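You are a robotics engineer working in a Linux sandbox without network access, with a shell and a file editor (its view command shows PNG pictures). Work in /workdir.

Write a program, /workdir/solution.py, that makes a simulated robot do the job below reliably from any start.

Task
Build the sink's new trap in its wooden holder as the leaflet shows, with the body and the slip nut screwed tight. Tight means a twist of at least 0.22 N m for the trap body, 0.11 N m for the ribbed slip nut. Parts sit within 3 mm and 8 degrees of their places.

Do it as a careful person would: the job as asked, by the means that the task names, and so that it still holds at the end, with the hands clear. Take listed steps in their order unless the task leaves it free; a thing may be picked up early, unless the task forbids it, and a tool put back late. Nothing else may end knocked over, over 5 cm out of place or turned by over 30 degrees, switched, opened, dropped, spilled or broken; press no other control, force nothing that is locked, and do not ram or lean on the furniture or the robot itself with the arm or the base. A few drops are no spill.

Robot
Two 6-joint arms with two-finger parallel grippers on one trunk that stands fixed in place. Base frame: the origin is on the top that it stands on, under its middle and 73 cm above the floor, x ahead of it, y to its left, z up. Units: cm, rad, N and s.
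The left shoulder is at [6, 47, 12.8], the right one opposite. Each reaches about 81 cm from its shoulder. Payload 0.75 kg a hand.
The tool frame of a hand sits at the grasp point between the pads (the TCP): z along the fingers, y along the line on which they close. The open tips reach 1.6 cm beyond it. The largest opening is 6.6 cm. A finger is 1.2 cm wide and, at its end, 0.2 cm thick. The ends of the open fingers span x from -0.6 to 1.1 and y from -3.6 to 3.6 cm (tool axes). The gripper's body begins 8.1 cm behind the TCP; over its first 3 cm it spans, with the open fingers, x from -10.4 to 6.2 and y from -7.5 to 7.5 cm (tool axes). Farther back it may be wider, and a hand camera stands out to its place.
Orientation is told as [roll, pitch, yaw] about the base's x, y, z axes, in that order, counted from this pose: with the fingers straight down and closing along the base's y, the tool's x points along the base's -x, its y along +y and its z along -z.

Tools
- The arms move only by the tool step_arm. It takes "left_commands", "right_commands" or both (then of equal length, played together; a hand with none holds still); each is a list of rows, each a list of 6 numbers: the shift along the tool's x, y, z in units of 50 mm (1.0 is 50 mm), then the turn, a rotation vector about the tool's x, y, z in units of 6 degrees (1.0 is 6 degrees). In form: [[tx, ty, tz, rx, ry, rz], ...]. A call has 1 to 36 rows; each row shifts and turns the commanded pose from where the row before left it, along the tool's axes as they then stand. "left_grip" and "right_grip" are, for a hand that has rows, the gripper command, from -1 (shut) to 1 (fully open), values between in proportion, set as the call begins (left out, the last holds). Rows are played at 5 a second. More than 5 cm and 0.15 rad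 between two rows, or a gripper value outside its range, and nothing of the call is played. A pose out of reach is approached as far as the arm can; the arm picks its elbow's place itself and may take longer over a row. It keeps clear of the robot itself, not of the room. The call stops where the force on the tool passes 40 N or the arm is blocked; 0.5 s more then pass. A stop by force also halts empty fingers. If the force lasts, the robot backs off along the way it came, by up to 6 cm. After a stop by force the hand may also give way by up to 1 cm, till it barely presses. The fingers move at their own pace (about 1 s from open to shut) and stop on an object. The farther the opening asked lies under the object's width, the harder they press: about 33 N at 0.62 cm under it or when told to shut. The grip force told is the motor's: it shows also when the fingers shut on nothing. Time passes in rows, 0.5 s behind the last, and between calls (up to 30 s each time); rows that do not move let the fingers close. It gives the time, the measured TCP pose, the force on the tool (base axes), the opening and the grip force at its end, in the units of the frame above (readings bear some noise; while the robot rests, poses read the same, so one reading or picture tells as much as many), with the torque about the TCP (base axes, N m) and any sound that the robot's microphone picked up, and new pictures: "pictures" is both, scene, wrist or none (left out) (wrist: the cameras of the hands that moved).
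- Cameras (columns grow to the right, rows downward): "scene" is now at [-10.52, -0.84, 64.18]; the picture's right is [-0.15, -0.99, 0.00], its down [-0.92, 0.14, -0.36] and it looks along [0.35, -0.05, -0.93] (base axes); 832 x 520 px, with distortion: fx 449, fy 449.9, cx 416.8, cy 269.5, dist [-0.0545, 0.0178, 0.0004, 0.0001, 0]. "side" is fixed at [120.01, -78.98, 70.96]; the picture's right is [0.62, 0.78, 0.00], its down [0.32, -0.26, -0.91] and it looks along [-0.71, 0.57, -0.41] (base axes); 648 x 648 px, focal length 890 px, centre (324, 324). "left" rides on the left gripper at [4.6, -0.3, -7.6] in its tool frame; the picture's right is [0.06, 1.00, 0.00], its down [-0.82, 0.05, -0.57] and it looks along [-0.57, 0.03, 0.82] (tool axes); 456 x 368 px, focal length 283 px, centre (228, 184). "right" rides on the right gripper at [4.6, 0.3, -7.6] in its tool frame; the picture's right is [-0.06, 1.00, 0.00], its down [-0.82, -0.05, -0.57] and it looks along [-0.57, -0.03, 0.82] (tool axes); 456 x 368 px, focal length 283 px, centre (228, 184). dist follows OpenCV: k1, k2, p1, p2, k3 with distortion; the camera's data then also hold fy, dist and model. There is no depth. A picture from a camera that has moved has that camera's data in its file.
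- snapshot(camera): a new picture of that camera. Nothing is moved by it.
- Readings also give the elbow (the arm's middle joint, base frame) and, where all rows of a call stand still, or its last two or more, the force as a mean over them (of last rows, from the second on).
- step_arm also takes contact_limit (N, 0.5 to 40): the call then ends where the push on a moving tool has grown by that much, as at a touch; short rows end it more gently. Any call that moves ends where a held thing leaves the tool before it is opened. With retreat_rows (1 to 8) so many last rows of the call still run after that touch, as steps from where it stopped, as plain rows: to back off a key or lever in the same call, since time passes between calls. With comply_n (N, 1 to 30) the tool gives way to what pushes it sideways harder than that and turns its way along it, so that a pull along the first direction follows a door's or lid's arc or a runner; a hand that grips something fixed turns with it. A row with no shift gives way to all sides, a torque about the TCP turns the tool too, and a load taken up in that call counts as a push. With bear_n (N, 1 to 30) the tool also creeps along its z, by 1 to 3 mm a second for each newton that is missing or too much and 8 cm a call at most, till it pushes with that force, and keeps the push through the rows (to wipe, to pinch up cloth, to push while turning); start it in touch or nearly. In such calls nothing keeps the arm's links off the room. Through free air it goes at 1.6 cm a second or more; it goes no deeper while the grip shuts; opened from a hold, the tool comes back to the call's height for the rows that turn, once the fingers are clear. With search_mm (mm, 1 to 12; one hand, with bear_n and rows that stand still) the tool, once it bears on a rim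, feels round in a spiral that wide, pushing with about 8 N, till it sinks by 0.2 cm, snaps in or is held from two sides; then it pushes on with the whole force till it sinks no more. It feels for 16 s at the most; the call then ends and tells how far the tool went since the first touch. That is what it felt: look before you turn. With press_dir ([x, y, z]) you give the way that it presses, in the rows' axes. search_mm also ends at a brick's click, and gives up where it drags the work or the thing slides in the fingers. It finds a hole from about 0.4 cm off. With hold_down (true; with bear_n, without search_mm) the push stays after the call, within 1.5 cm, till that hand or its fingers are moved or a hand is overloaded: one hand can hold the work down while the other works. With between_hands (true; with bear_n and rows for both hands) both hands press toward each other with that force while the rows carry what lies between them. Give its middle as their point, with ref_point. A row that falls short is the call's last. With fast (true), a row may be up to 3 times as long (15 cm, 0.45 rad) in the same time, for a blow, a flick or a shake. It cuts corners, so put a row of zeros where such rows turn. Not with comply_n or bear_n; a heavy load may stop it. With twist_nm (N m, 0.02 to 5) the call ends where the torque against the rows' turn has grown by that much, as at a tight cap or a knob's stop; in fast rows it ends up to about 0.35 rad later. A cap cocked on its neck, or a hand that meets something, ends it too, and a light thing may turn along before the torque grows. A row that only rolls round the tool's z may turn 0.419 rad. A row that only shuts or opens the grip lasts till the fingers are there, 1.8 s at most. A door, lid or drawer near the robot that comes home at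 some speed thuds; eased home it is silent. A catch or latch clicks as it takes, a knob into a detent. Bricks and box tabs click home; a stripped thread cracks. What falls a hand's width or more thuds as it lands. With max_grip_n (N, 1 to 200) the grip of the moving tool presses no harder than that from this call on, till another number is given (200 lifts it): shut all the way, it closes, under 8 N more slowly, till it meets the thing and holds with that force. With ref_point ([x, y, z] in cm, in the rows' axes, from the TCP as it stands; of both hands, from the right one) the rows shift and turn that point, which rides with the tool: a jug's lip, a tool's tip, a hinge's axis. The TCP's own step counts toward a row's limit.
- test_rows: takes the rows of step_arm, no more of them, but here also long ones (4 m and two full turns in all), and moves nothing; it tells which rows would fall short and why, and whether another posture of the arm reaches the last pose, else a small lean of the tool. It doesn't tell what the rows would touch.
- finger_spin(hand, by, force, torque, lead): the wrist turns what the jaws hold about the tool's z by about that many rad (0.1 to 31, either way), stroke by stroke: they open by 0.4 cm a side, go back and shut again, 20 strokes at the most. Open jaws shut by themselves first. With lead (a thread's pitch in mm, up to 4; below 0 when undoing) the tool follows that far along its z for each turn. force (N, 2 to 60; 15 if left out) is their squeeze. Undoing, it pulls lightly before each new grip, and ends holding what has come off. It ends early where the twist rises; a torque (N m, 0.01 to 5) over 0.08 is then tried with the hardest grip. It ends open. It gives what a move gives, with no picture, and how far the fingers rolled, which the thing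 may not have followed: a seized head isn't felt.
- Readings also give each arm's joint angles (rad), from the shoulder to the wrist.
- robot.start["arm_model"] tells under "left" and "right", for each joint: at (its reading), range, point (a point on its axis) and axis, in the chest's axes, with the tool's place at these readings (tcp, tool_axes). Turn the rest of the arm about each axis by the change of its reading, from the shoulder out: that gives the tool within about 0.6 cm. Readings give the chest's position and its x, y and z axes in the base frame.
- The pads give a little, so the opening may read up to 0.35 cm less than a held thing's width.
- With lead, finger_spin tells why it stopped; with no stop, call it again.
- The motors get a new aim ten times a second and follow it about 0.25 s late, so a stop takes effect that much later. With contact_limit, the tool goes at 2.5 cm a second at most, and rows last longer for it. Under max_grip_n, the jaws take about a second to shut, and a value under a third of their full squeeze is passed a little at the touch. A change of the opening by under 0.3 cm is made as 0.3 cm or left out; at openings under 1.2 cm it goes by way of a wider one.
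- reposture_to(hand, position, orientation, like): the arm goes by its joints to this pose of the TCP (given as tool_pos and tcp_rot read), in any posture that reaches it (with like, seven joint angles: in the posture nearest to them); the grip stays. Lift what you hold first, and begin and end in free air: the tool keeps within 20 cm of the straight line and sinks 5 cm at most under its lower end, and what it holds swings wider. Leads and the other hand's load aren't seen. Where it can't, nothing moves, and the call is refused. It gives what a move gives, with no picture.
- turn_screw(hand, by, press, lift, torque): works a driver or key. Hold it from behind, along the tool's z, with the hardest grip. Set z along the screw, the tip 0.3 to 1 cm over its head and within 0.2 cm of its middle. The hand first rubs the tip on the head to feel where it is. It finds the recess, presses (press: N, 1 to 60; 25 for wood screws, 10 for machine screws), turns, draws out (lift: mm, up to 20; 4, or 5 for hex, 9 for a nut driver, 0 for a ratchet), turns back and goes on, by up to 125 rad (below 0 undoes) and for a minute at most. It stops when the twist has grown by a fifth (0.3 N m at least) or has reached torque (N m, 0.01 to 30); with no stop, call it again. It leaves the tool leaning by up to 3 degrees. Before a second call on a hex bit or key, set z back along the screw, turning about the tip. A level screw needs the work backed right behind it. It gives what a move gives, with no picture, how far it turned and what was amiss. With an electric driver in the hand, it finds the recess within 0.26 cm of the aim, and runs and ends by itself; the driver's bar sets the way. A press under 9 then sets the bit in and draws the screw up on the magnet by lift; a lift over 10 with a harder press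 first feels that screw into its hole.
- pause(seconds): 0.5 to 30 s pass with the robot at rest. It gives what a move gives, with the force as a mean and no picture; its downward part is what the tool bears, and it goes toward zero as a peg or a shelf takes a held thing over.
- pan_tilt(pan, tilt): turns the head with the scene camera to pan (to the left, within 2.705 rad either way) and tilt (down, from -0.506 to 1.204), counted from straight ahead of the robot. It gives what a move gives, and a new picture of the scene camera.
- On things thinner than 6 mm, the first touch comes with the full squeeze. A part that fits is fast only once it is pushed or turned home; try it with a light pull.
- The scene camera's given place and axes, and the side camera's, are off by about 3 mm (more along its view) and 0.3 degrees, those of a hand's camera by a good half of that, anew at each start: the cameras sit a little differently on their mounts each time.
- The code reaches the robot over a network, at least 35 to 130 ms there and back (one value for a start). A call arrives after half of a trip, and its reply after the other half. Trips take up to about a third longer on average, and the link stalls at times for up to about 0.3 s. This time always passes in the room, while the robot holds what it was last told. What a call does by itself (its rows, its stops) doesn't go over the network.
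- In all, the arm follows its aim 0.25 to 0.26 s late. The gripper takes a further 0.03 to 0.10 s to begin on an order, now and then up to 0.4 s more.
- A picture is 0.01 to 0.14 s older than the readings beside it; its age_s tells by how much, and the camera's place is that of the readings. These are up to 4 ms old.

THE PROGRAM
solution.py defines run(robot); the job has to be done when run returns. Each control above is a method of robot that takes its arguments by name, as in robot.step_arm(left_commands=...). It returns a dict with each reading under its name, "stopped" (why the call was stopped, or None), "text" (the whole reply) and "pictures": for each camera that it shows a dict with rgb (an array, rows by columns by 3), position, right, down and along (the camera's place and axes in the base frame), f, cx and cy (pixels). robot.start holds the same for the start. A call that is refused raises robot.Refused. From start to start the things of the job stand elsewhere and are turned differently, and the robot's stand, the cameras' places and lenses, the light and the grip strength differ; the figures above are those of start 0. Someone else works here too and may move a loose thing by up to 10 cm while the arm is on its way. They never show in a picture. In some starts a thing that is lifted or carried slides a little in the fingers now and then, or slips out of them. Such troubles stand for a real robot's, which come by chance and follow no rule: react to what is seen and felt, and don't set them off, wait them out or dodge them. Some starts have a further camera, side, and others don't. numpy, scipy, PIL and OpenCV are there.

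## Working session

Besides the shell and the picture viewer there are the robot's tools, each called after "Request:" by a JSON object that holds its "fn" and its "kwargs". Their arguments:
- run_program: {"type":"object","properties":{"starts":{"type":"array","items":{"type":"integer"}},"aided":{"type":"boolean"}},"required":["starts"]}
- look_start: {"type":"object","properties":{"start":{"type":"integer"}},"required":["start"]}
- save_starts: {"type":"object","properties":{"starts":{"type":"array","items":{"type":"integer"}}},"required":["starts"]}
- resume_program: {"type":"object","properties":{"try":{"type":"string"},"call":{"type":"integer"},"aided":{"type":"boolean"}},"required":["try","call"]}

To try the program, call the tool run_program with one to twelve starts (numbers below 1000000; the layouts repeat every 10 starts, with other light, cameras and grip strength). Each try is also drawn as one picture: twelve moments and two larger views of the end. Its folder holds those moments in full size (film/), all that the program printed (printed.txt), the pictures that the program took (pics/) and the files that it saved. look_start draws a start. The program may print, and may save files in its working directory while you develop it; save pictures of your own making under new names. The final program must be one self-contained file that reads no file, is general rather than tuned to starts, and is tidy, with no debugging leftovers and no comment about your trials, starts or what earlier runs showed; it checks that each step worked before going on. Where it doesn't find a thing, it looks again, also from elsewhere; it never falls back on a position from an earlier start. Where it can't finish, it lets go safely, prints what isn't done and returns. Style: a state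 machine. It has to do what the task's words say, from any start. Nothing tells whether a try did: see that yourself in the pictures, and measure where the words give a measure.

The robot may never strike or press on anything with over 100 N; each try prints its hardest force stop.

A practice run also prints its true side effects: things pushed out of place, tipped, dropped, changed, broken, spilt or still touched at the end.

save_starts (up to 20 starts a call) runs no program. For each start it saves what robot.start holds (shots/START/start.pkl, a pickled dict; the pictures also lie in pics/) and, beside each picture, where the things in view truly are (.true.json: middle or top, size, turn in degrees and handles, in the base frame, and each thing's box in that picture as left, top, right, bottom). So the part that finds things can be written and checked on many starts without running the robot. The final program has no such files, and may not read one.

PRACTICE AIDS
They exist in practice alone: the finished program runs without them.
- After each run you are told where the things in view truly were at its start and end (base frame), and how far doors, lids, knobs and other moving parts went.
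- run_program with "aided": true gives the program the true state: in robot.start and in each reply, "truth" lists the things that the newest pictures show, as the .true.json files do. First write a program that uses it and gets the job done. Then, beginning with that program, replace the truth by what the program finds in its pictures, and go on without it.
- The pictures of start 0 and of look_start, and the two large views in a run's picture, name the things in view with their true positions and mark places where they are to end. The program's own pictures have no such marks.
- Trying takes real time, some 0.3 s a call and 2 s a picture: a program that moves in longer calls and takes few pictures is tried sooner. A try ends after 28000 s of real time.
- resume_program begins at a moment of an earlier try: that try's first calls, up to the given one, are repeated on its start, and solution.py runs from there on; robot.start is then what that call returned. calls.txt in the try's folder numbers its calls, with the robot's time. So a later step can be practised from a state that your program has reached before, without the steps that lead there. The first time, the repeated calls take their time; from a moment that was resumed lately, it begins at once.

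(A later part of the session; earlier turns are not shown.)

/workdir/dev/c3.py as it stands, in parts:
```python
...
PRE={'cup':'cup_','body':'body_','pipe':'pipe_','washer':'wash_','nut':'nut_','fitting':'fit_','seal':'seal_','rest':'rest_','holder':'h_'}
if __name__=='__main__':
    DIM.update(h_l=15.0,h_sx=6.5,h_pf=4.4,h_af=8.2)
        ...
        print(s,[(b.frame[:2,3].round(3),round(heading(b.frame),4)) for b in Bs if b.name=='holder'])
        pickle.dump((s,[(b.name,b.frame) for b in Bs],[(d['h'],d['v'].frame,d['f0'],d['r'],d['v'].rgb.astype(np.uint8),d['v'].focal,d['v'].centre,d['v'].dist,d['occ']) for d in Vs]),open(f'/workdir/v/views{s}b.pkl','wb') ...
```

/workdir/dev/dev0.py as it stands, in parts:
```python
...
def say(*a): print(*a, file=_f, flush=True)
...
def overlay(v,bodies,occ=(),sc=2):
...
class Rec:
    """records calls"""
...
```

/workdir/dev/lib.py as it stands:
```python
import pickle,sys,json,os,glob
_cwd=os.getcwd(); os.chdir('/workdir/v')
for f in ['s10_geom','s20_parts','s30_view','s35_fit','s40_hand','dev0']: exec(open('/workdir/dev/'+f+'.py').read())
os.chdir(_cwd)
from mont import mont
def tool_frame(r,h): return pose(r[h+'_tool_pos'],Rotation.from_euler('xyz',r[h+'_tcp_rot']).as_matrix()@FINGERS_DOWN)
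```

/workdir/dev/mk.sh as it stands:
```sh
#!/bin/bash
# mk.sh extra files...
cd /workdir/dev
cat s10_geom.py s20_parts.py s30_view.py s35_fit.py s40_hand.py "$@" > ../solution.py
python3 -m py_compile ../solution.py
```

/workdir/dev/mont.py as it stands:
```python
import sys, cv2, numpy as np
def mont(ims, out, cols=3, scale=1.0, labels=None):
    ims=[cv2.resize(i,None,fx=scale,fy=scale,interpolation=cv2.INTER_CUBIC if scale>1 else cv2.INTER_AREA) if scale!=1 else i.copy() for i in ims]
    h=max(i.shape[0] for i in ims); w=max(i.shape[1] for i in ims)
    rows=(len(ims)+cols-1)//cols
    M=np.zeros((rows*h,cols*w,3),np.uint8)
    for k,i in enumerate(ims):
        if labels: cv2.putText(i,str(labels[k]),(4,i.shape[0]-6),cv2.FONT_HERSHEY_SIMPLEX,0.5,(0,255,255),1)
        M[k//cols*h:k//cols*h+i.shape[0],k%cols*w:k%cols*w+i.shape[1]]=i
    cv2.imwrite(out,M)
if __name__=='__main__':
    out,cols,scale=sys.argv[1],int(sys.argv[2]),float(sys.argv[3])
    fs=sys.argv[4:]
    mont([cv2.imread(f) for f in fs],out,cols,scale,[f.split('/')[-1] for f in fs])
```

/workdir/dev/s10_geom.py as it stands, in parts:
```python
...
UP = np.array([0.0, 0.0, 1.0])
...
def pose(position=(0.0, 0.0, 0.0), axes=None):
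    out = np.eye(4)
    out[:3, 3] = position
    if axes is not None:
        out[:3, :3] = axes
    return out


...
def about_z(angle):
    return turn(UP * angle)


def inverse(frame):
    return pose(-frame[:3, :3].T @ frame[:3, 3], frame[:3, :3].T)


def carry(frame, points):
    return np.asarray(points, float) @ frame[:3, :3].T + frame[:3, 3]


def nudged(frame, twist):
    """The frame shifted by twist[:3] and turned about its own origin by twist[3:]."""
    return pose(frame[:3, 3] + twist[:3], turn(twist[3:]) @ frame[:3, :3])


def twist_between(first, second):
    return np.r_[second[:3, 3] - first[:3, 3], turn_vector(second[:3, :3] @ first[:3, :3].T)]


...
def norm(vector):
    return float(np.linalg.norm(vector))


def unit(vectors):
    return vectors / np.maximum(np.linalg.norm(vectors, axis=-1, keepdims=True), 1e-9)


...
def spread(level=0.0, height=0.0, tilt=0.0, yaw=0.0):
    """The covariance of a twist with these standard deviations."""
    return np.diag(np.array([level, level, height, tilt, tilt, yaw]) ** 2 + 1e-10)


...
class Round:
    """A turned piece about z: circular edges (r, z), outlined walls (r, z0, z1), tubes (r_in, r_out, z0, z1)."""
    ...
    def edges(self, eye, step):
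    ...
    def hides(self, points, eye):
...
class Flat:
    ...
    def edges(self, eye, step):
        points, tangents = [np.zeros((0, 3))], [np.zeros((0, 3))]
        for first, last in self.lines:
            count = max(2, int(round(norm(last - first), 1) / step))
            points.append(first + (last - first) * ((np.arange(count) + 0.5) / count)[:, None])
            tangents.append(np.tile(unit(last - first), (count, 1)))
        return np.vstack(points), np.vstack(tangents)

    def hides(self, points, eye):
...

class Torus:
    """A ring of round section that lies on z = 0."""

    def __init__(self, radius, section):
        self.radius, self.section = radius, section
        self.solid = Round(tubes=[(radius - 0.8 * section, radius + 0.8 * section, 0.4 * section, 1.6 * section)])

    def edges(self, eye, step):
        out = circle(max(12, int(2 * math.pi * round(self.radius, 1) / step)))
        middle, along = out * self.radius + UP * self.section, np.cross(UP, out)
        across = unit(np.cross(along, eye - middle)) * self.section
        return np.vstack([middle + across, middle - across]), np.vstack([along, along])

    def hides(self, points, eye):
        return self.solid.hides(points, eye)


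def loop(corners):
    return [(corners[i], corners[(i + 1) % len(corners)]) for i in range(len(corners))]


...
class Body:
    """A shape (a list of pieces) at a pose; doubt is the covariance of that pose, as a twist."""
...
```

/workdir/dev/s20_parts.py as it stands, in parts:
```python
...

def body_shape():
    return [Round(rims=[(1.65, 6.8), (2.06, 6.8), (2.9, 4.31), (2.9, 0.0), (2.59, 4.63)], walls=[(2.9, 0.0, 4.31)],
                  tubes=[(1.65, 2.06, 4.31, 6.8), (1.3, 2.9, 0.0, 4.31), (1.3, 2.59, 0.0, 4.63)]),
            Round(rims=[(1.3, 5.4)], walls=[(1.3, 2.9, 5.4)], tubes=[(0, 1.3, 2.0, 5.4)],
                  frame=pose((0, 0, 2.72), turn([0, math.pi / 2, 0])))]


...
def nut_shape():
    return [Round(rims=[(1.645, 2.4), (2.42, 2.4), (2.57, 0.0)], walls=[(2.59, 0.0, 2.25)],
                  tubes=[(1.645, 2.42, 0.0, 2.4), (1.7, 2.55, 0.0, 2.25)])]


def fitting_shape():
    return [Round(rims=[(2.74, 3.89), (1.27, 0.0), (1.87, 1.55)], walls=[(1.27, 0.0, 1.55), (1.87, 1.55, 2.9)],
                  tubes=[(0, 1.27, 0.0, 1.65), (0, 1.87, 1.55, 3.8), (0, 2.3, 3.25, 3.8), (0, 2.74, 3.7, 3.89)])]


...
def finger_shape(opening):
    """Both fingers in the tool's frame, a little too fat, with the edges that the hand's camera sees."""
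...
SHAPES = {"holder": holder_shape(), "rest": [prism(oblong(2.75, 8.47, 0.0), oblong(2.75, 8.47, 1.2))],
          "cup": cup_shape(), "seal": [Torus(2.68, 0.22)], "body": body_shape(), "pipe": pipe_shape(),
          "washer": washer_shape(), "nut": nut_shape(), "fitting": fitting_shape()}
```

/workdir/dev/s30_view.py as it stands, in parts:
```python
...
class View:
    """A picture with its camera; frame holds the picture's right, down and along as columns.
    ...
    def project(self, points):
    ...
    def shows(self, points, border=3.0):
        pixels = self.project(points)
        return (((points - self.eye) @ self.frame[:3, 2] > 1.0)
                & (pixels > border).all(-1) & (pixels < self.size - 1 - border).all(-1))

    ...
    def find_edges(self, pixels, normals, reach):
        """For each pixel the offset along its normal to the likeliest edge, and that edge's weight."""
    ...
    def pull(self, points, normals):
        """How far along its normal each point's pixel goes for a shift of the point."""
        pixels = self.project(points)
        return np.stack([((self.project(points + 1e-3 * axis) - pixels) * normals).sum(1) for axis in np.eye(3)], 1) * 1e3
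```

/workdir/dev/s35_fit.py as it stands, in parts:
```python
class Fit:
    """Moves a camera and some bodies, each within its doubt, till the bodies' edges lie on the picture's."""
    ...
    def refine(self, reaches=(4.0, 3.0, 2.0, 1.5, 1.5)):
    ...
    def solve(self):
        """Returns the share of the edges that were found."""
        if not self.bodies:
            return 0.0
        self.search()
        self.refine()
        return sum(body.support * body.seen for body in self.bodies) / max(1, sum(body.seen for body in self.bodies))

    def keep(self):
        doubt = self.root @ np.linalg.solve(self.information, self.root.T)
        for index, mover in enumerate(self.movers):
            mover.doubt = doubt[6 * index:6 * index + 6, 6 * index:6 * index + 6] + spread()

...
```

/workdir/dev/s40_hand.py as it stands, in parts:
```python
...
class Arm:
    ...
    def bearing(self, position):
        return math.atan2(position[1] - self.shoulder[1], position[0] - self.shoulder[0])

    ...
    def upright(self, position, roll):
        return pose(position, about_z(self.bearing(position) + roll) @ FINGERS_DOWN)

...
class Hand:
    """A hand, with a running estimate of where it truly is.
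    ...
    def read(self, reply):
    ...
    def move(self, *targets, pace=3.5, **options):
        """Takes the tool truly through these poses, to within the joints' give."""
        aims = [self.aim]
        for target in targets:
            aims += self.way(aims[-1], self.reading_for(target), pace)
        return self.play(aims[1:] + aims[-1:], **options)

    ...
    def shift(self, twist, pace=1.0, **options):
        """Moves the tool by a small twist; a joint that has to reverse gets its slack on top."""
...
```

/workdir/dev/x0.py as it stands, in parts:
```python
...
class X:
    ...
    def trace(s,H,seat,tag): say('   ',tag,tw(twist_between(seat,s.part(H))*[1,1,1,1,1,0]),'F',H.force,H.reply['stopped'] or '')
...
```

Request:
{"fn": "run_program", "kwargs": {"starts": [7], "aided": true}}

```text
start 7: the program ran to its end; ended at 103 s after 92 calls; force stops 0; side effects: none; picture: runs/012_start7/film.png
truly, at the start (base frame, cm): trap cup middle [24.9, -27.8, 3.0], turned -67.0 degrees; black seal middle [15.0, -29.1, 1.4], turned 81.0 degrees; inlet pipe middle [16.8, -19.4, 3.8], turned -154.0 degrees; red washer middle [27.6, -0.7, 0.4], turned 39.0 degrees; steel waste fitting middle [24.5, 18.7, 2.0], turned 140.0 degrees; trap body middle [1.1, -12.8, 3.4], turned 167.0 degrees; ribbed slip nut middle [5.7, 27.2, 1.2], turned 89.0 degrees; seal rest middle [15.0, -29.1, 0.6], turned 81.0 degrees
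truly, at the end (base frame, cm): trap cup middle [14.0, -5.0, 3.6], turned -30.0 degrees; black seal middle [14.8, -29.7, 1.4], turned 81.0 degrees; inlet pipe middle [16.8, -19.4, 3.8], turned -154.0 degrees; red washer middle [27.6, -0.7, 0.4], turned 39.0 degrees; steel waste fitting middle [24.5, 18.7, 2.0], turned 140.0 degrees; trap body middle [1.1, -12.8, 3.4], turned 167.0 degrees; ribbed slip nut middle [5.7, 27.2, 1.2], turned 89.0 degrees; seal rest middle [15.0, -29.1, 0.6], turned 81.0 degrees; trap leaflet middle [-17.7, 3.1, 13.3], turned 95.0 degrees
```

```bash
cd /workdir/runs; cd $(ls -d */ | tail -1); tail -n +14 log.txt | cut -c1-190
```

```text
  held 7 cup q0.82 261 in tool [ 0.2  -0.02  5.96] axis [0.35 0.  ] chg mm [-0.2 -0.3  0. ] deg [-0.2 -0.2  0. ]
  look 8 cup_grip q0.00  hand chg mm [0. 0. 0.] deg [-0.  0. -0.] 1.1s
  held 9 cup q0.79 260 in tool [ 0.19 -0.01  5.97] axis [ 0.38 -0.02] chg mm [-0.   0.1  0.1] deg [-0. -0.  0.]
  look 10 cup_up q0.85 pipe 0.85/73 hand chg mm [-0.2  0.3  0.1] deg [ 0.  -0.1 -0. ] 0.7s
  up t31.8 F[0.8, 0.9, -3.4] T[0.01, -0.07, 0.04] w5.60 g32 stop=None {}
  held 11 cup q0.77 261 in tool [ 0.2  -0.01  5.96] axis [ 0.36 -0.06] chg mm [ 0. -0. -0.] deg [-0.  0.  0.]
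  look 12 cup_over q0.79 washer 0.92/12 fitting 0.66/65 nut 0.80/64 holder 0.85/106 hand chg mm [ 0.1 -0.3 -0.3] deg [ 0.   0.1 -0.1] 1.2s
    low mm [-0.1  2.1 21.5] deg [ 0.3  0.2 -0. ] F [-0.5 -2.7  0.5] 
  held 13 cup q0.78 261 in tool [ 0.2  -0.01  5.96] axis [ 0.34 -0.05] chg mm [ 0. -0. -0.] deg [0. 0. 0.]
  look 14 cup_pre q0.81 fitting 0.73/48 nut 0.79/33 holder 0.84/131 hand chg mm [0.  0.1 0.3] deg [-0.  0.  0.] 1.3s
    low mm [-0.2 -0.2 18.9] deg [ 0.  -0.1 -0. ] F [ 0.4  6.  -0.8] 
    in mm [-0.1  0.1 17. ] deg [ 0.2  0.  -0. ] F [0.6 1.6 1.6] 
    in mm [ 0.1  0.5 16.2] deg [ 0.4  0.2 -0. ] F [-0.1  1.6  1.3] 
    in mm [-0.4 -1.6 12.9] deg [-0.3 -0.4 -0. ] F [-2.2 -5.8 -0.8] 
    in mm [ 0.2  1.3 11.6] deg [ 0.2  0.  -0. ] F [ 0.6 -1.9  5.4] 
    in mm [0.1 1.  8.7] deg [ 0.3  0.1 -0. ] F [0.  0.4 1.6] 
    in mm [0.4 0.  6.2] deg [ 0.4  0.3 -0. ] F [-0.5  2.   2.5] 
    in mm [-0.4 -0.2  2.9] deg [-0.5  0.1 -0. ] F [-1.4 -4.2 -1. ] 
    in mm [0.7 0.3 0.8] deg [ 0.2  0.2 -0. ] F [1.  2.3 9.7] 
  held 15 cup q0.78 259 in tool [ 0.2  -0.02  5.96] axis [0.4  0.01] chg mm [-0. -0.  0.] deg [ 0.1 -0.1  0. ]
  look 16 cup_in q0.86 fitting 0.69/26 nut 0.45/11 holder 0.91/191 hand chg mm [-0.3 -0.2 -0.2] deg [-0.  0. -0.] 0.8s
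    end mm [0.4 0.1 0.6] deg [ 0.2  0.2 -0. ] F [1.  2.3 9.7] 
  open t54.0 F[0.4, 0.7, -0.8] T[-0.05, 0.05, 0.0] w6.60 g0 stop=None {}
  look 17 cup_left q0.89 fitting 0.69/55 nut 0.82/40 holder 0.94/245 cup 0.90/205 hand chg mm [-0.   0.2  0.2] deg [0.  0.  0.1] 0.7s
cup mm [0.3 0.2 0.9] deg [  -0.     0.3 -120. ]
  look 18 seal_hover q0.90 seal 0.97/166 pipe 0.81/47 rest 0.79/72 hand chg mm [ 1.  -0.2 -0.5] deg [-0.1 -0.1 -0.1] 1.1s
  look 19 seal_near q0.81 seal 0.89/212 pipe 0.54/26 rest 0.71/96 hand chg mm [ 0.  -0.2  0.2] deg [-0. -0. -0.] 0.6s
  look 20 seal_at q0.65 seal 0.67/302 rest 0.61/136 hand chg mm [-0.1  0.5  0.3] deg [-0.1 -0.1  0.1] 1.1s
  at mm [-0.9  0.4  0.3] deg [ 0.2 -0.1 -0. ]
  grip t71.3 F[0.6, 0.0, 1.4] T[-0.09, -0.01, 0.03] w5.55 g0 stop=None {}
  held 21 seal q0.74 274 in tool [ 0.14 -0.02  1.61] axis [ 2.13 -0.42] chg mm [-0.4 -1.1  1.6] deg [-0.3 -2.   0. ]
  look 22 seal_grip q0.64 rest 0.64/140 hand chg mm [-0.   0.2  0. ] deg [-0.  0.  0.] 0.8s
  held 23 seal q0.06 284 in tool [ 0.15 -0.23  1.53] axis [ 2.04 -0.09] chg mm [ 0.  -2.1 -0.9] deg [0.3 0.1 0. ]
  look 24 seal_up q0.81 pipe 0.83/70 rest 0.79/68 hand chg mm [-0.1 -0.4  0.3] deg [-0.1 -0.  -0.1] 0.7s
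  up t73.5 F[-0.1, -1.1, -3.4] T[0.07, -0.03, 0.05] w5.53 g0 stop=None {}
  held 25 seal q0.17 291 in tool [ 0.42 -0.23  1.52] axis [2.43 0.15] chg mm [ 2.7 -0.  -0.1] deg [ 0.2 -0.4 -0. ]
  look 26 seal_over q0.88 fitting 0.59/63 nut 0.91/43 holder 0.93/179 cup 0.93/168 hand chg mm [ 0.1  0.  -0.3] deg [0.1 0.2 0. ] 1.2s
    low mm [ 0.4 -0.2 20.7] deg [-0.4  0.6 -0. ] F [0.4 5.1 0.1] 
  held 27 seal q0.30 276 in tool [ 0.56 -0.35  1.66] axis [0.72 0.89] chg mm [ 1.4 -1.2  1.4] deg [0.7 1.7 0. ]
  look 28 seal_pre q0.88 fitting 0.62/37 nut 0.58/12 holder 0.94/180 cup 0.89/196 hand chg mm [-0.1 -0.1 -0. ] deg [-0.   0.   0.1] 1.2s
    low mm [ 0.6 -0.3 17.3] deg [ 0.1  0.2 -0. ] F [ 0.4  6.1 -0.9] 
    in mm [ 0.3 -0.2 16.2] deg [-0.   0.4 -0. ] F [0.2 0.8 1.3] 
    in mm [ 0.1  0.1 16. ] deg [ 0.   0.5 -0. ] F [0.3 0.3 1.1] 
    in mm [-0.6 -0.4 15.1] deg [-0.6  0.4 -0. ] F [-2.4 -1.7  1. ] 
    in mm [-0.2 -0.3 14.9] deg [-0.6  0.4 -0. ] F [0.2 0.5 2.2] 
    in mm [ 0.3  0.5 13.7] deg [-0.5  0.8 -0. ] F [0.8 1.7 2.6] 
    in mm [ 0.6  0.5 12.5] deg [-0.5  0.8 -0. ] F [-0.1  0.6  1.4] 
  held 29 seal q0.53 277 in tool [ 0.58 -0.34  1.72] axis [0.99 1.03] chg mm [0.2 0.2 0.6] deg [ 0.1 -0.3 -0. ]
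  look 30 seal_in q0.84 fitting 0.74/38 nut 0.65/23 holder 0.94/200 cup 0.79/206 hand chg mm [-0.2 -0.  -0.1] deg [-0. -0. -0.] 0.8s
   truth seal [14.8, -29.7, 1.4] [5.7, 5.7, 0.4] yaw 81.0 tilt 0 [1.2, 1.6]
    in mm [-0.2 -0.2 10.5] deg [-0.2  1.  -0. ] F [-0.9  0.6  1.4] 
    in mm [-0.1 -0.2  8.6] deg [-0.2  0.7 -0. ] F [ 0.  -0.3  1.9] 
  held 31 seal q0.51 286 in tool [ 0.56 -0.32  1.43] axis [1.54 1.11] chg mm [-0.2  0.2 -2.9] deg [ 0.1 -0.6 -0. ]
  look 32 seal_in q0.83 fitting 0.77/30 nut 0.76/17 holder 0.94/191 cup 0.76/210 hand chg mm [0.2 0.2 0.1] deg [ 0.1 -0.   0. ] 0.8s
   truth seal [14.8, -29.7, 1.4] [5.7, 5.7, 0.4] yaw 81.0 tilt 0 [1.2, 1.6]
    in mm [-0.  -0.7  8.8] deg [-0.2  0.7 -0. ] F [-1.5 -6.4 -0.4] 
    in mm [-0.1 -0.5  7.2] deg [-0.3  0.4 -0. ] F [ 0.2 -6.5 -0.9] 
    in mm [0.2 0.8 5.2] deg [-0.3  0.4 -0. ] F [-2.  -5.5  0.1] 
    in mm [0.2 0.9 3. ] deg [-0.2  0.6 -0. ] F [0.3 2.7 1.1] 
  held 33 seal q0.33 292 in tool [ 0.62 -0.3   1.31] axis [3.07 0.78] chg mm [ 0.6  0.2 -1.2] deg [-0.3 -1.5 -0. ]
  look 34 seal_in q0.84 fitting 0.64/25 nut 0.33/9 holder 0.95/204 cup 0.77/222 hand chg mm [ 0.1 -0.3 -0.1] deg [ 0.  -0.  -0.1] 0.8s
   truth seal [14.8, -29.7, 1.4] [5.7, 5.7, 0.4] yaw 81.0 tilt 0 [1.2, 1.6]
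  open t101.3 F[-0.9, 0.4, 0.7] T[0.07, 0.01, -0.03] w6.60 g0 stop=None {}
  look 35 seal_open q0.73 fitting 0.54/24 nut 0.33/15 holder 0.93/230 cup 0.84/226 seal 0.46/213 hand chg mm [-0.1  0.2  0. ] deg [-0. -0. -0.] 0.9s
  look 36 seal_left q0.78 fitting 0.72/53 nut 0.78/50 holder 0.97/230 cup 0.90/175 seal 0.38/143 hand chg mm [ 0.2 -0.   0. ] deg [-0.  0.  0.] 0.8s
   truth cup [14.0, -5.0, 3.6] [5.8, 5.8, 6.0] yaw -30.0 tilt 0 [0.6, 6.6]
   truth seal [14.8, -29.7, 1.4] [5.7, 5.7, 0.4] yaw 81.0 tilt 0 [1.2, 1.6]
```

```bash
cd /workdir/runs/012_start7; python3 ../../dev/mont.py /workdir/v/a.png 2 0.8 o020*.jpg o021*.jpg; ls pics | tail -5
```

```text
103_right.png
105_right.json
105_right.png
106_scene.json
106_scene.png
```

View /workdir/v/a.png

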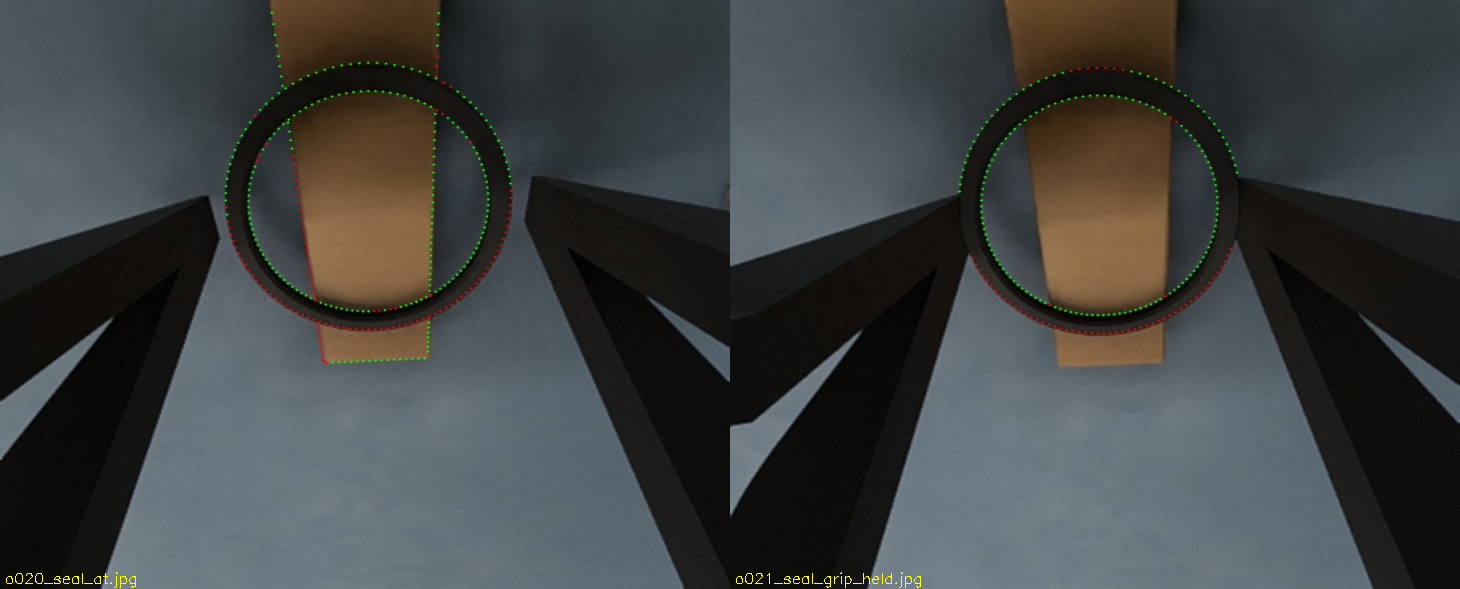

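```bash
cd /workdir/dev; cat > dims.py <<'E'
from lib import *
def load():
    out=[]
    for s in (0,3,6,7):
        s,Bs,Vs=pickle.load(open(f'/workdir/v/views{s}b.pkl','rb'))
        out.append((dict(Bs),Vs))
    return out
def mkview(x):
    h,fr,f0,r,rgb,focal,centre,dist,occ=x
    v=View(dict(right=fr[:3,0],down=fr[:3,1],along=fr[:3,2],position=fr[:3,3],f=focal[0],fy=focal[1],cx=centre[0]+.5,cy=centre[1]+.5,dist=dist,rgb=rgb))
    v.riders=[Body('f',[finger_shape(6.6)[1]],inverse(fr)@o) for o in occ]
    return v
def gather(name,far=24):
    out=[]
    for Bs,Vs in load():
        for x in Vs:
            if x[0]=='scene': continue
            fr=x[1]; c=Bs[name][:3,3]+UP; l=(c-fr[:3,3])@fr[:3,:3]
            if 5<l[2] and norm(l)<far and abs(l[0]/l[2])<0.65 and abs(l[1]/l[2])<0.5:
                out.append((mkview(x),Bs[name],[Body(n,SHAPES[n],f) for n,f in Bs.items() if n!=name]))
    return out
def fitdims(data,shape,p,reaches=(3,3,2,2,1.5,1.5),own=(.04,.015,.002,.02)):
    keys=list(p); x=np.array([p[k] for k in keys]); x0=x.copy()
    mk=lambda x:shape(**dict(zip(keys,x)))
    for reach in reaches:
        A=np.eye(len(x))/0.2**2; b=(x0-x)/0.2**2; sup=[]
        for v,fr,others in data:
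            B=Body('b',mk(x),fr,spread(*own)); F=Fit(v,[B],others)
            if not F.bodies: continue
            v.doubt=spread(); F.refine((reach,reach)); sup.append(B.support)
            eye=carry(inverse(B.frame),v.eye); step=4*norm(eye)/283
            def pts(x):
                e=[pc.edges(eye,step) for pc in mk(x)]; return np.vstack([a for a,_ in e]),np.vstack([t for _,t in e])
            P,T=pts(x); W=carry(B.frame,P); keep=v.shows(W)&(np.abs((unit(W-v.eye)*(T@B.frame[:3,:3].T)).sum(1))<0.96)
            for o in [B]+others: keep&=~o.hides(W,v.eye)
            for o in v.riders: keep&=~o.hides(carry(inverse(v.frame),W),np.zeros(3))
            if keep.sum()<20: continue
            px,n=v.trace(B.frame,P[keep],T[keep]); o,w=v.find_edges(px,n,reach); w=w/(1+(o/(.3*reach))**2)**2/.64
            G=v.pull(W[keep],n); Jp=[]
            for e in np.eye(len(x)):
                for d in (1e-4,-1e-4):
                    Q=pts(x+d*e)[0]
                    if len(Q)==len(P): break
                Jp.append((((Q-P)[keep]@B.frame[:3,:3].T)*G).sum(1)/d)
            Jp=np.array(Jp).T; Jc=np.c_[G,np.cross(W[keep]-B.frame[:3,3],G)]
            Pi=np.linalg.inv(spread(*own)); Hc=Jc.T@(Jc*w[:,None])+Pi; gc=Jc.T@(w*o)+Pi@twist_between(B.frame,fr); C=Jp.T@(Jc*w[:,None])
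            A+=Jp.T@(Jp*w[:,None])-C@np.linalg.solve(Hc,C.T); b+=Jp.T@(w*o)-C@np.linalg.solve(Hc,gc)
        x=x+np.linalg.solve(A,b)
    print(len(sup),'views support %.2f'%np.mean(sup),' '.join('%s=%.3f(%.3f)'%t for t in zip(keys,x,np.sqrt(np.diag(np.linalg.inv(A))))))
    return mk(x)
def gallery(data,pieces,n=4,size=110):
    ims=[]
    for v,fr,others in sorted(data,key=lambda d:norm(d[0].eye-d[1][:3,3]))[:2*n:2]:
        B=Body('b',pieces,fr,spread(.04,.015,.002,.02)); Fit(v,[B],others).refine((2,1.5))
        c=v.project(fr[:3,3]+UP*1.5).astype(int); im=cv2.copyMakeBorder(overlay(v,[B],others,3),600,600,600,600,0); h=size*3//2
        ims.append(im[c[1]*3+600-h:c[1]*3+600+h,c[0]*3+600-h:c[0]*3+600+h])
    return ims
if __name__=='__main__':
    ims=[]
    d=gather('seal'); ims+=gallery(d,fitdims(d,lambda ri,ro,h:[Round(rims=[(ri,h),(ro,h),(ri,0),(ro,0)],tubes=[(ri,ro,0,h)])],dict(ri=2.5,ro=2.85,h=.4)),size=125)
    d=gather('nut'); ims+=gallery(d,fitdims(d,lambda ri,ro,R,z,rb,h:[Round(rims=[(ri,h),(ro,h),(R,z),(rb,0)],walls=[(R,0,z)],tubes=[(ri,ro,0,h),(ri+.05,R-.03,0,z)])],dict(ri=1.645,ro=2.4,R=2.56,z=2.25,rb=2.56,h=2.4)),size=125)
    d=gather('fitting'); ims+=gallery(d,fitdims(d,lambda R,z,r2,z2,rs,rm,zs:[Round(rims=[(R,z),(r2,z2),(rs,0),(rm,zs)],walls=[(rs,0,zs),(rm,zs,2.9)],tubes=[(0,rs,0,zs+.1),(0,rm,zs,3.6),(0,2.3,3.25,3.6),(0,R,3.6,min(z,z2))])],dict(R=2.78,z=3.8,r2=2.0,z2=3.85,rs=1.27,rm=1.87,zs=1.55)),size=125)
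    mont(ims,'/workdir/v/a.png',4)
E
python3 dims.py
```

```text
6 views support 0.80 ri=2.490(0.004) ro=2.935(0.005) h=0.224(0.022)
6 views support 0.82 ri=1.649(0.006) ro=2.414(0.007) R=2.604(0.006) z=2.153(0.026) rb=2.599(0.013) h=2.387(0.026)
7 views support 0.78 R=2.732(0.006) z=3.905(0.029) r2=2.003(0.005) z2=3.722(0.030) rs=1.292(0.045) rm=1.831(0.098) zs=1.563(0.187)
```

View /workdir/v/a.png

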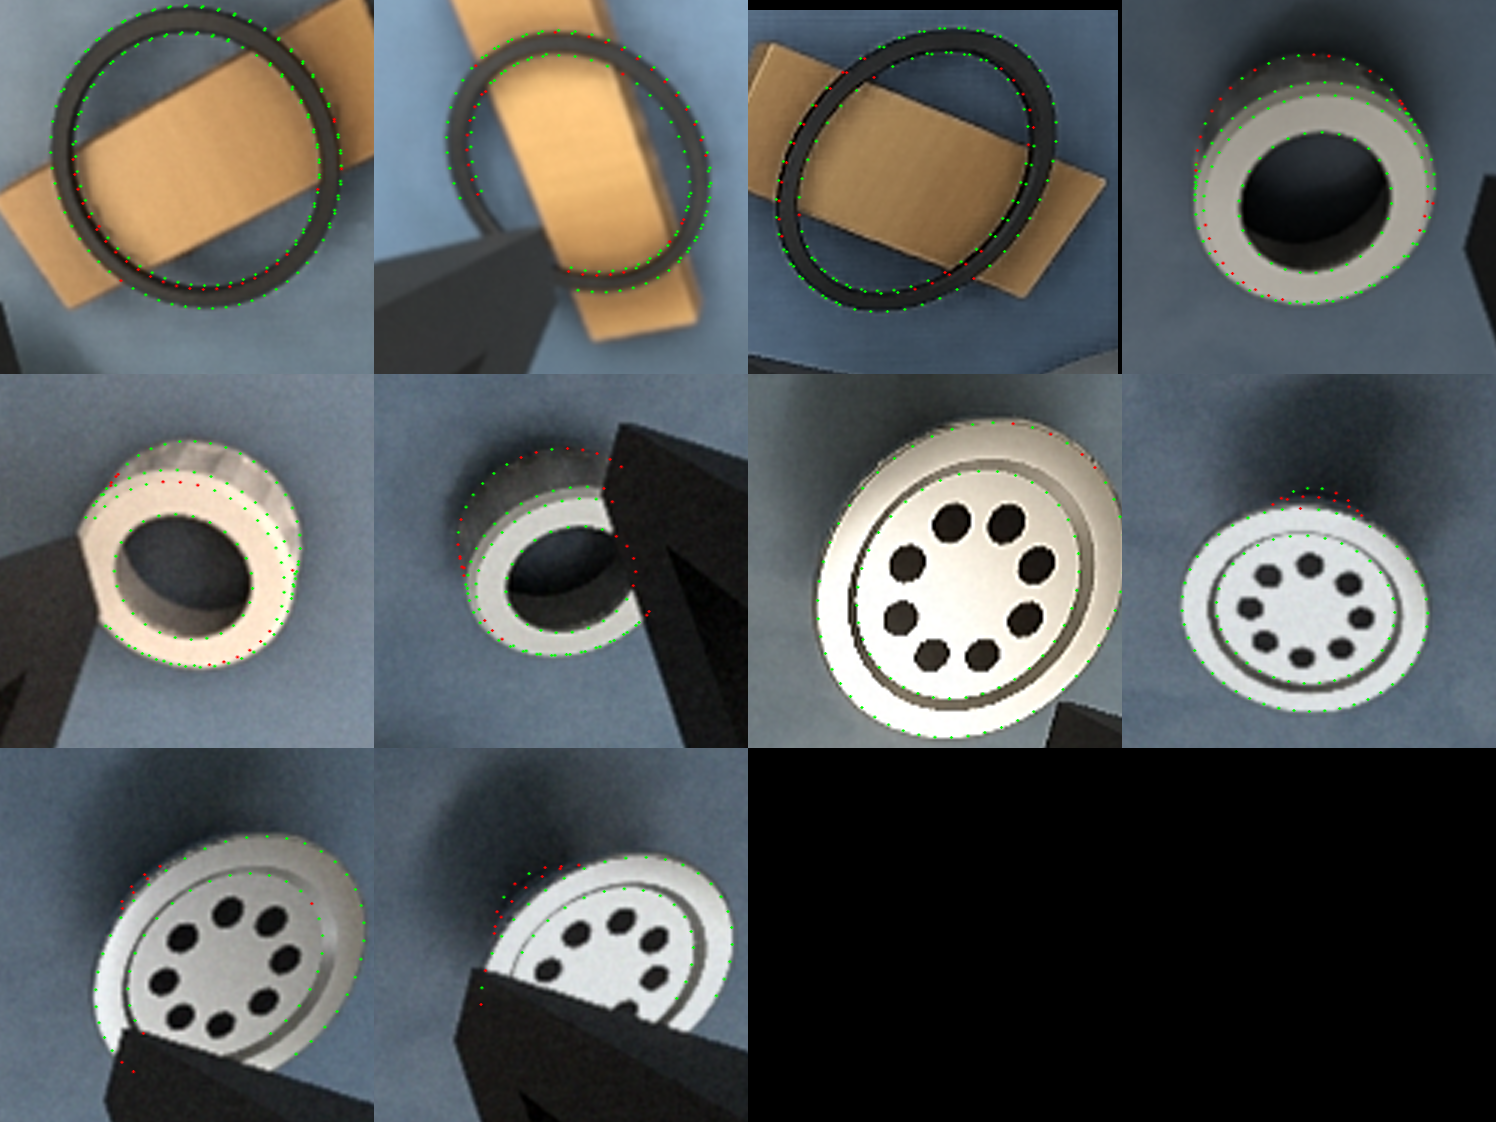

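```bash
cd /workdir/dev; python3 - <<'E'
p='s20_parts.py'; s=open(p).read()
s=s.replace('''    return [Round(rims=[(1.645, 2.4), (2.42, 2.4), (2.57, 0.0)], walls=[(2.59, 0.0, 2.25)],
                  tubes=[(1.645, 2.42, 0.0, 2.4), (1.7, 2.55, 0.0, 2.25)])]''','''    return [Round(rims=[(1.65, 2.4), (2.415, 2.4), (2.6, 2.16), (2.6, 0.0)], walls=[(2.6, 0.0, 2.16)],
                  tubes=[(1.65, 2.415, 0.0, 2.4), (1.7, 2.57, 0.0, 2.16)])]''')
s=s.replace('''rims=[(2.74, 3.89), (1.27, 0.0), (1.87, 1.55)]''','''rims=[(2.735, 3.89), (2.0, 3.71), (1.27, 0.0), (1.87, 1.55)]''').replace('(0, 1.87, 1.55, 3.8), (0, 2.3, 3.25, 3.8), (0, 2.74, 3.7, 3.89)','(0, 1.87, 1.55, 3.6), (0, 2.3, 3.25, 3.6), (0, 2.735, 3.6, 3.71)')
s=s.replace('''def body_shape''','''def seal_shape():
    return [Round(rims=[(2.48, 0.33), (2.91, 0.33), (2.48, 0.07), (2.91, 0.07)], tubes=[(2.48, 2.91, 0.07, 0.33)])]


def body_shape''').replace('[Torus(2.68, 0.22)]','seal_shape()')
open(p,'w').write(s)
p='s10_geom.py'; s=open(p).read()
i=s.index('class Torus'); j=s.index('def loop(')
open(p,'w').write(s[:i]+s[j:])
E
cat > e4.py <<'E'
def run(robot):
    robot=Rec(robot); H=Hand(robot,'right'); rng=np.random.default_rng(1)
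    L=Hand(robot,'left'); L.move(L.arm.upright(np.array([24,34,26.]),0))
    V={'none1':([0,0,0,0,0,0],1.0,0),'base.7':([.0035,0,0,0,0,0],0.7,0),'base1':([.0035,0,0,0,0,0],1.0,0),'be.8':([.0035,0,.005,0,0,0],0.8,0),'base.7rot':([.0035,0,0,0,0,0],0.7,1)}
    for name,(slack,gain,rot) in V.items():
        H.SLACK=np.array(slack,float); E=[]; rng=np.random.default_rng(1)
        for p in ([14,-5,13.],[12,-10,22.],[14,5,14.],[16,-3,19.],[11,0,12.]):
            T=H.arm.upright(np.array(p),0)
            H.move(H.arm.upright(np.array(p)+[rng.uniform(-4,4),rng.uniform(-4,4),7],0),nudged(T,np.array([0,0,6,0,0,0.])),nudged(T,np.array([0,0,3,0,0,0.])))
            e=[]; b=H.arm.bearing(p); Rr=about_z(-b)
            for k,st in enumerate((.8,.5,.3,.2,.2,.15,.15,.15,.15)):
                m=twist_between(H.pose,T); z0=H.pose[2,3]
                H.shift(np.r_[m[:2]*gain,-st,m[3:]*gain*(k<2 or rot)]); m=twist_between(H.pose,T); e.append(np.r_[(Rr@m[:3])[:2]*10,(z0-H.pose[2,3])*10,np.degrees(norm(m[3:]))])
            E.append(e)
        E=np.array(E); say(name)
        for j,n in enumerate(('rad','tan','dz','rot')): say('  ',n,np.sqrt((E[:,:,j]**2).mean(0)),'max',np.abs(E[:,4:,j]).max().round(2))
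E
./mk.sh dev0.py x0.py e4.py
```

```text
(no output)
```

Request:
{"fn": "run_program", "kwargs": {"starts": [7,17]}}

```text
start 7: the program ran to its end; ended at 302 s after 251 calls; force stops 0; side effects: none; picture: runs/013_start7/film.png
truly, at the start (base frame, cm): trap cup middle [24.9, -27.8, 3.0], turned -67.0 degrees; black seal middle [15.0, -29.1, 1.4], turned 81.0 degrees; inlet pipe middle [16.8, -19.4, 3.8], turned -154.0 degrees; red washer middle [27.6, -0.7, 0.4], turned 39.0 degrees; steel waste fitting middle [24.5, 18.7, 2.0], turned 140.0 degrees; trap body middle [1.1, -12.8, 3.4], turned 167.0 degrees; ribbed slip nut middle [5.7, 27.2, 1.2], turned 89.0 degrees; seal rest middle [15.0, -29.1, 0.6], turned 81.0 degrees
truly, at the end (base frame, cm): trap cup middle [24.9, -27.8, 3.0], turned -67.0 degrees; black seal middle [15.0, -29.1, 1.4], turned 81.0 degrees; inlet pipe middle [16.8, -19.4, 3.8], turned -154.0 degrees; red washer middle [27.6, -0.7, 0.4], turned 39.0 degrees; steel waste fitting middle [24.5, 18.7, 2.0], turned 140.0 degrees; trap body middle [1.1, -12.8, 3.4], turned 167.0 degrees; ribbed slip nut middle [5.7, 27.2, 1.2], turned 89.0 degrees; trap leaflet middle [-17.7, 3.1, 13.3], turned 95.0 degrees; seal rest middle [15.0, -29.1, 0.6], turned 81.0 degrees

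start 17: the program ran to its end; ended at 295 s after 251 calls; force stops 0; side effects: none; picture: runs/013_start17/film.png
truly, at the start (base frame, cm): trap cup middle [24.9, -27.8, 3.0], turned -67.0 degrees; black seal middle [15.0, -29.1, 1.4], turned 81.0 degrees; inlet pipe middle [16.8, -19.4, 3.8], turned -154.0 degrees; red washer middle [27.6, -0.7, 0.4], turned 39.0 degrees; steel waste fitting middle [24.5, 18.7, 2.0], turned 140.0 degrees; trap body middle [1.1, -12.8, 3.4], turned 167.0 degrees; ribbed slip nut middle [5.7, 27.2, 1.2], turned 89.0 degrees; seal rest middle [15.0, -29.1, 0.6], turned 81.0 degrees
truly, at the end (base frame, cm): trap cup middle [24.9, -27.8, 3.0], turned -67.0 degrees; black seal middle [15.0, -29.1, 1.4], turned 81.0 degrees; inlet pipe middle [16.8, -19.4, 3.8], turned -154.0 degrees; red washer middle [27.6, -0.7, 0.4], turned 39.0 degrees; steel waste fitting middle [24.5, 18.7, 2.0], turned 140.0 degrees; trap body middle [1.1, -12.8, 3.4], turned 167.0 degrees; ribbed slip nut middle [5.7, 27.2, 1.2], turned 89.0 degrees; trap leaflet middle [-17.7, 3.1, 13.3], turned 95.0 degrees; seal rest middle [15.0, -29.1, 0.6], turned 81.0 degrees
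```

```bash
cd /workdir/runs; for d in $(ls -d */ | tail -2); do cat $d/log.txt; done
```

```text
none1
   rad [0.65 0.55 0.48 0.13 0.55 0.34 0.51 0.07 0.52] max 0.98
   tan [1.1  0.49 0.58 0.6  0.64 0.63 0.6  0.56 0.42] max 1.03
   dz [9.06 5.   3.16 1.53 1.66 2.48 0.91 1.12 1.26] max 3.6
   rot [0.4  0.3  0.38 0.46 0.47 0.45 0.53 0.52 0.6 ] max 0.96
base.7
   rad [1.02 0.58 0.65 0.59 0.22 0.41 0.31 0.24 0.37] max 0.8
   tan [0.78 0.21 0.35 0.36 0.37 0.21 0.19 0.24 0.22] max 0.68
   dz [9.85 5.04 2.33 1.9  2.26 1.66 1.38 1.81 1.5 ] max 3.1
   rot [0.66 0.33 0.37 0.37 0.34 0.27 0.31 0.32 0.33] max 0.69
base1
   rad [0.74 0.77 0.62 0.52 0.58 0.35 0.34 0.29 0.36] max 1.02
   tan [0.68 0.37 0.45 0.36 0.35 0.26 0.34 0.43 0.29] max 0.81
   dz [8.4  3.94 2.46 1.73 1.19 2.65 1.16 2.77 1.44] max 5.5
   rot [0.34 0.33 0.42 0.48 0.56 0.53 0.56 0.53 0.56] max 0.85
be.8
   rad [0.71 0.56 0.35 0.56 0.2  0.28 0.25 0.4  0.42] max 0.79
   tan [0.98 0.71 0.59 0.38 0.42 0.42 0.51 0.39 0.41] max 0.66
   dz [8.45 4.7  3.   1.48 1.89 1.81 0.84 2.03 1.33] max 3.7
   rot [0.48 0.18 0.17 0.21 0.27 0.26 0.33 0.36 0.38] max 0.69
base.7rot
   rad [0.9  0.36 0.62 0.68 0.78 0.27 0.48 0.87 0.91] max 1.64
   tan [0.99 0.51 0.52 0.31 0.53 0.26 0.51 0.58 0.47] max 0.99
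   dz [8.33 5.16 2.54 2.26 0.6  1.61 0.77 1.05 1.22] max 3.2
   rot [0.6  0.23 0.2  0.24 0.36 0.29 0.25 0.3  0.35] max 0.73
none1
   rad [0.5  0.49 0.32 0.28 0.36 0.31 0.44 0.25 0.15] max 0.74
   tan [1.06 0.55 0.72 0.67 0.48 0.36 0.45 0.5  0.37] max 0.7
   dz [9.1  4.07 3.41 2.43 1.62 1.02 1.51 1.85 1.03] max 2.7
   rot [0.42 0.34 0.37 0.37 0.36 0.43 0.51 0.46 0.54] max 0.71
base.7
   rad [0.31 0.57 0.19 0.39 0.27 0.54 0.38 0.39 0.19] max 0.98
   tan [1.29 1.18 0.76 0.48 0.51 0.33 0.49 0.49 0.49] max 0.84
   dz [8.8  4.98 2.54 2.34 2.24 1.   2.11 1.48 1.43] max 3.8
   rot [0.68 0.25 0.31 0.3  0.33 0.33 0.4  0.4  0.43] max 0.67
base1
   rad [0.29 0.46 0.46 0.3  0.56 0.22 0.23 0.34 0.59] max 1.06
   tan [0.85 0.55 0.6  0.41 0.34 0.45 0.33 0.25 0.3 ] max 0.75
   dz [9.68 4.43 2.69 1.52 1.91 1.5  2.08 1.36 1.98] max 3.1
   rot [0.29 0.23 0.25 0.26 0.31 0.35 0.35 0.4  0.45] max 0.71
be.8
   rad [0.78 0.4  0.41 0.12 0.61 0.38 0.39 0.35 0.42] max 0.89
   tan [0.84 0.22 0.31 0.42 0.43 0.4  0.35 0.57 0.5 ] max 1.13
   dz [7.4  5.12 2.19 1.74 2.57 1.54 1.76 1.67 1.58] max 3.7
   rot [0.55 0.28 0.27 0.36 0.38 0.42 0.49 0.47 0.43] max 0.7
base.7rot
   rad [0.46 0.24 0.41 0.28 0.6  0.5  0.94 0.77 0.8 ] max 1.96
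   tan [0.99 0.64 0.43 0.55 0.48 0.5  0.63 0.41 0.66] max 1.22
   dz [8.56 4.84 2.73 2.13 1.52 1.07 1.69 1.31 1.48] max 2.9
   rot [0.6  0.25 0.16 0.21 0.17 0.22 0.26 0.25 0.41] max 0.54
```

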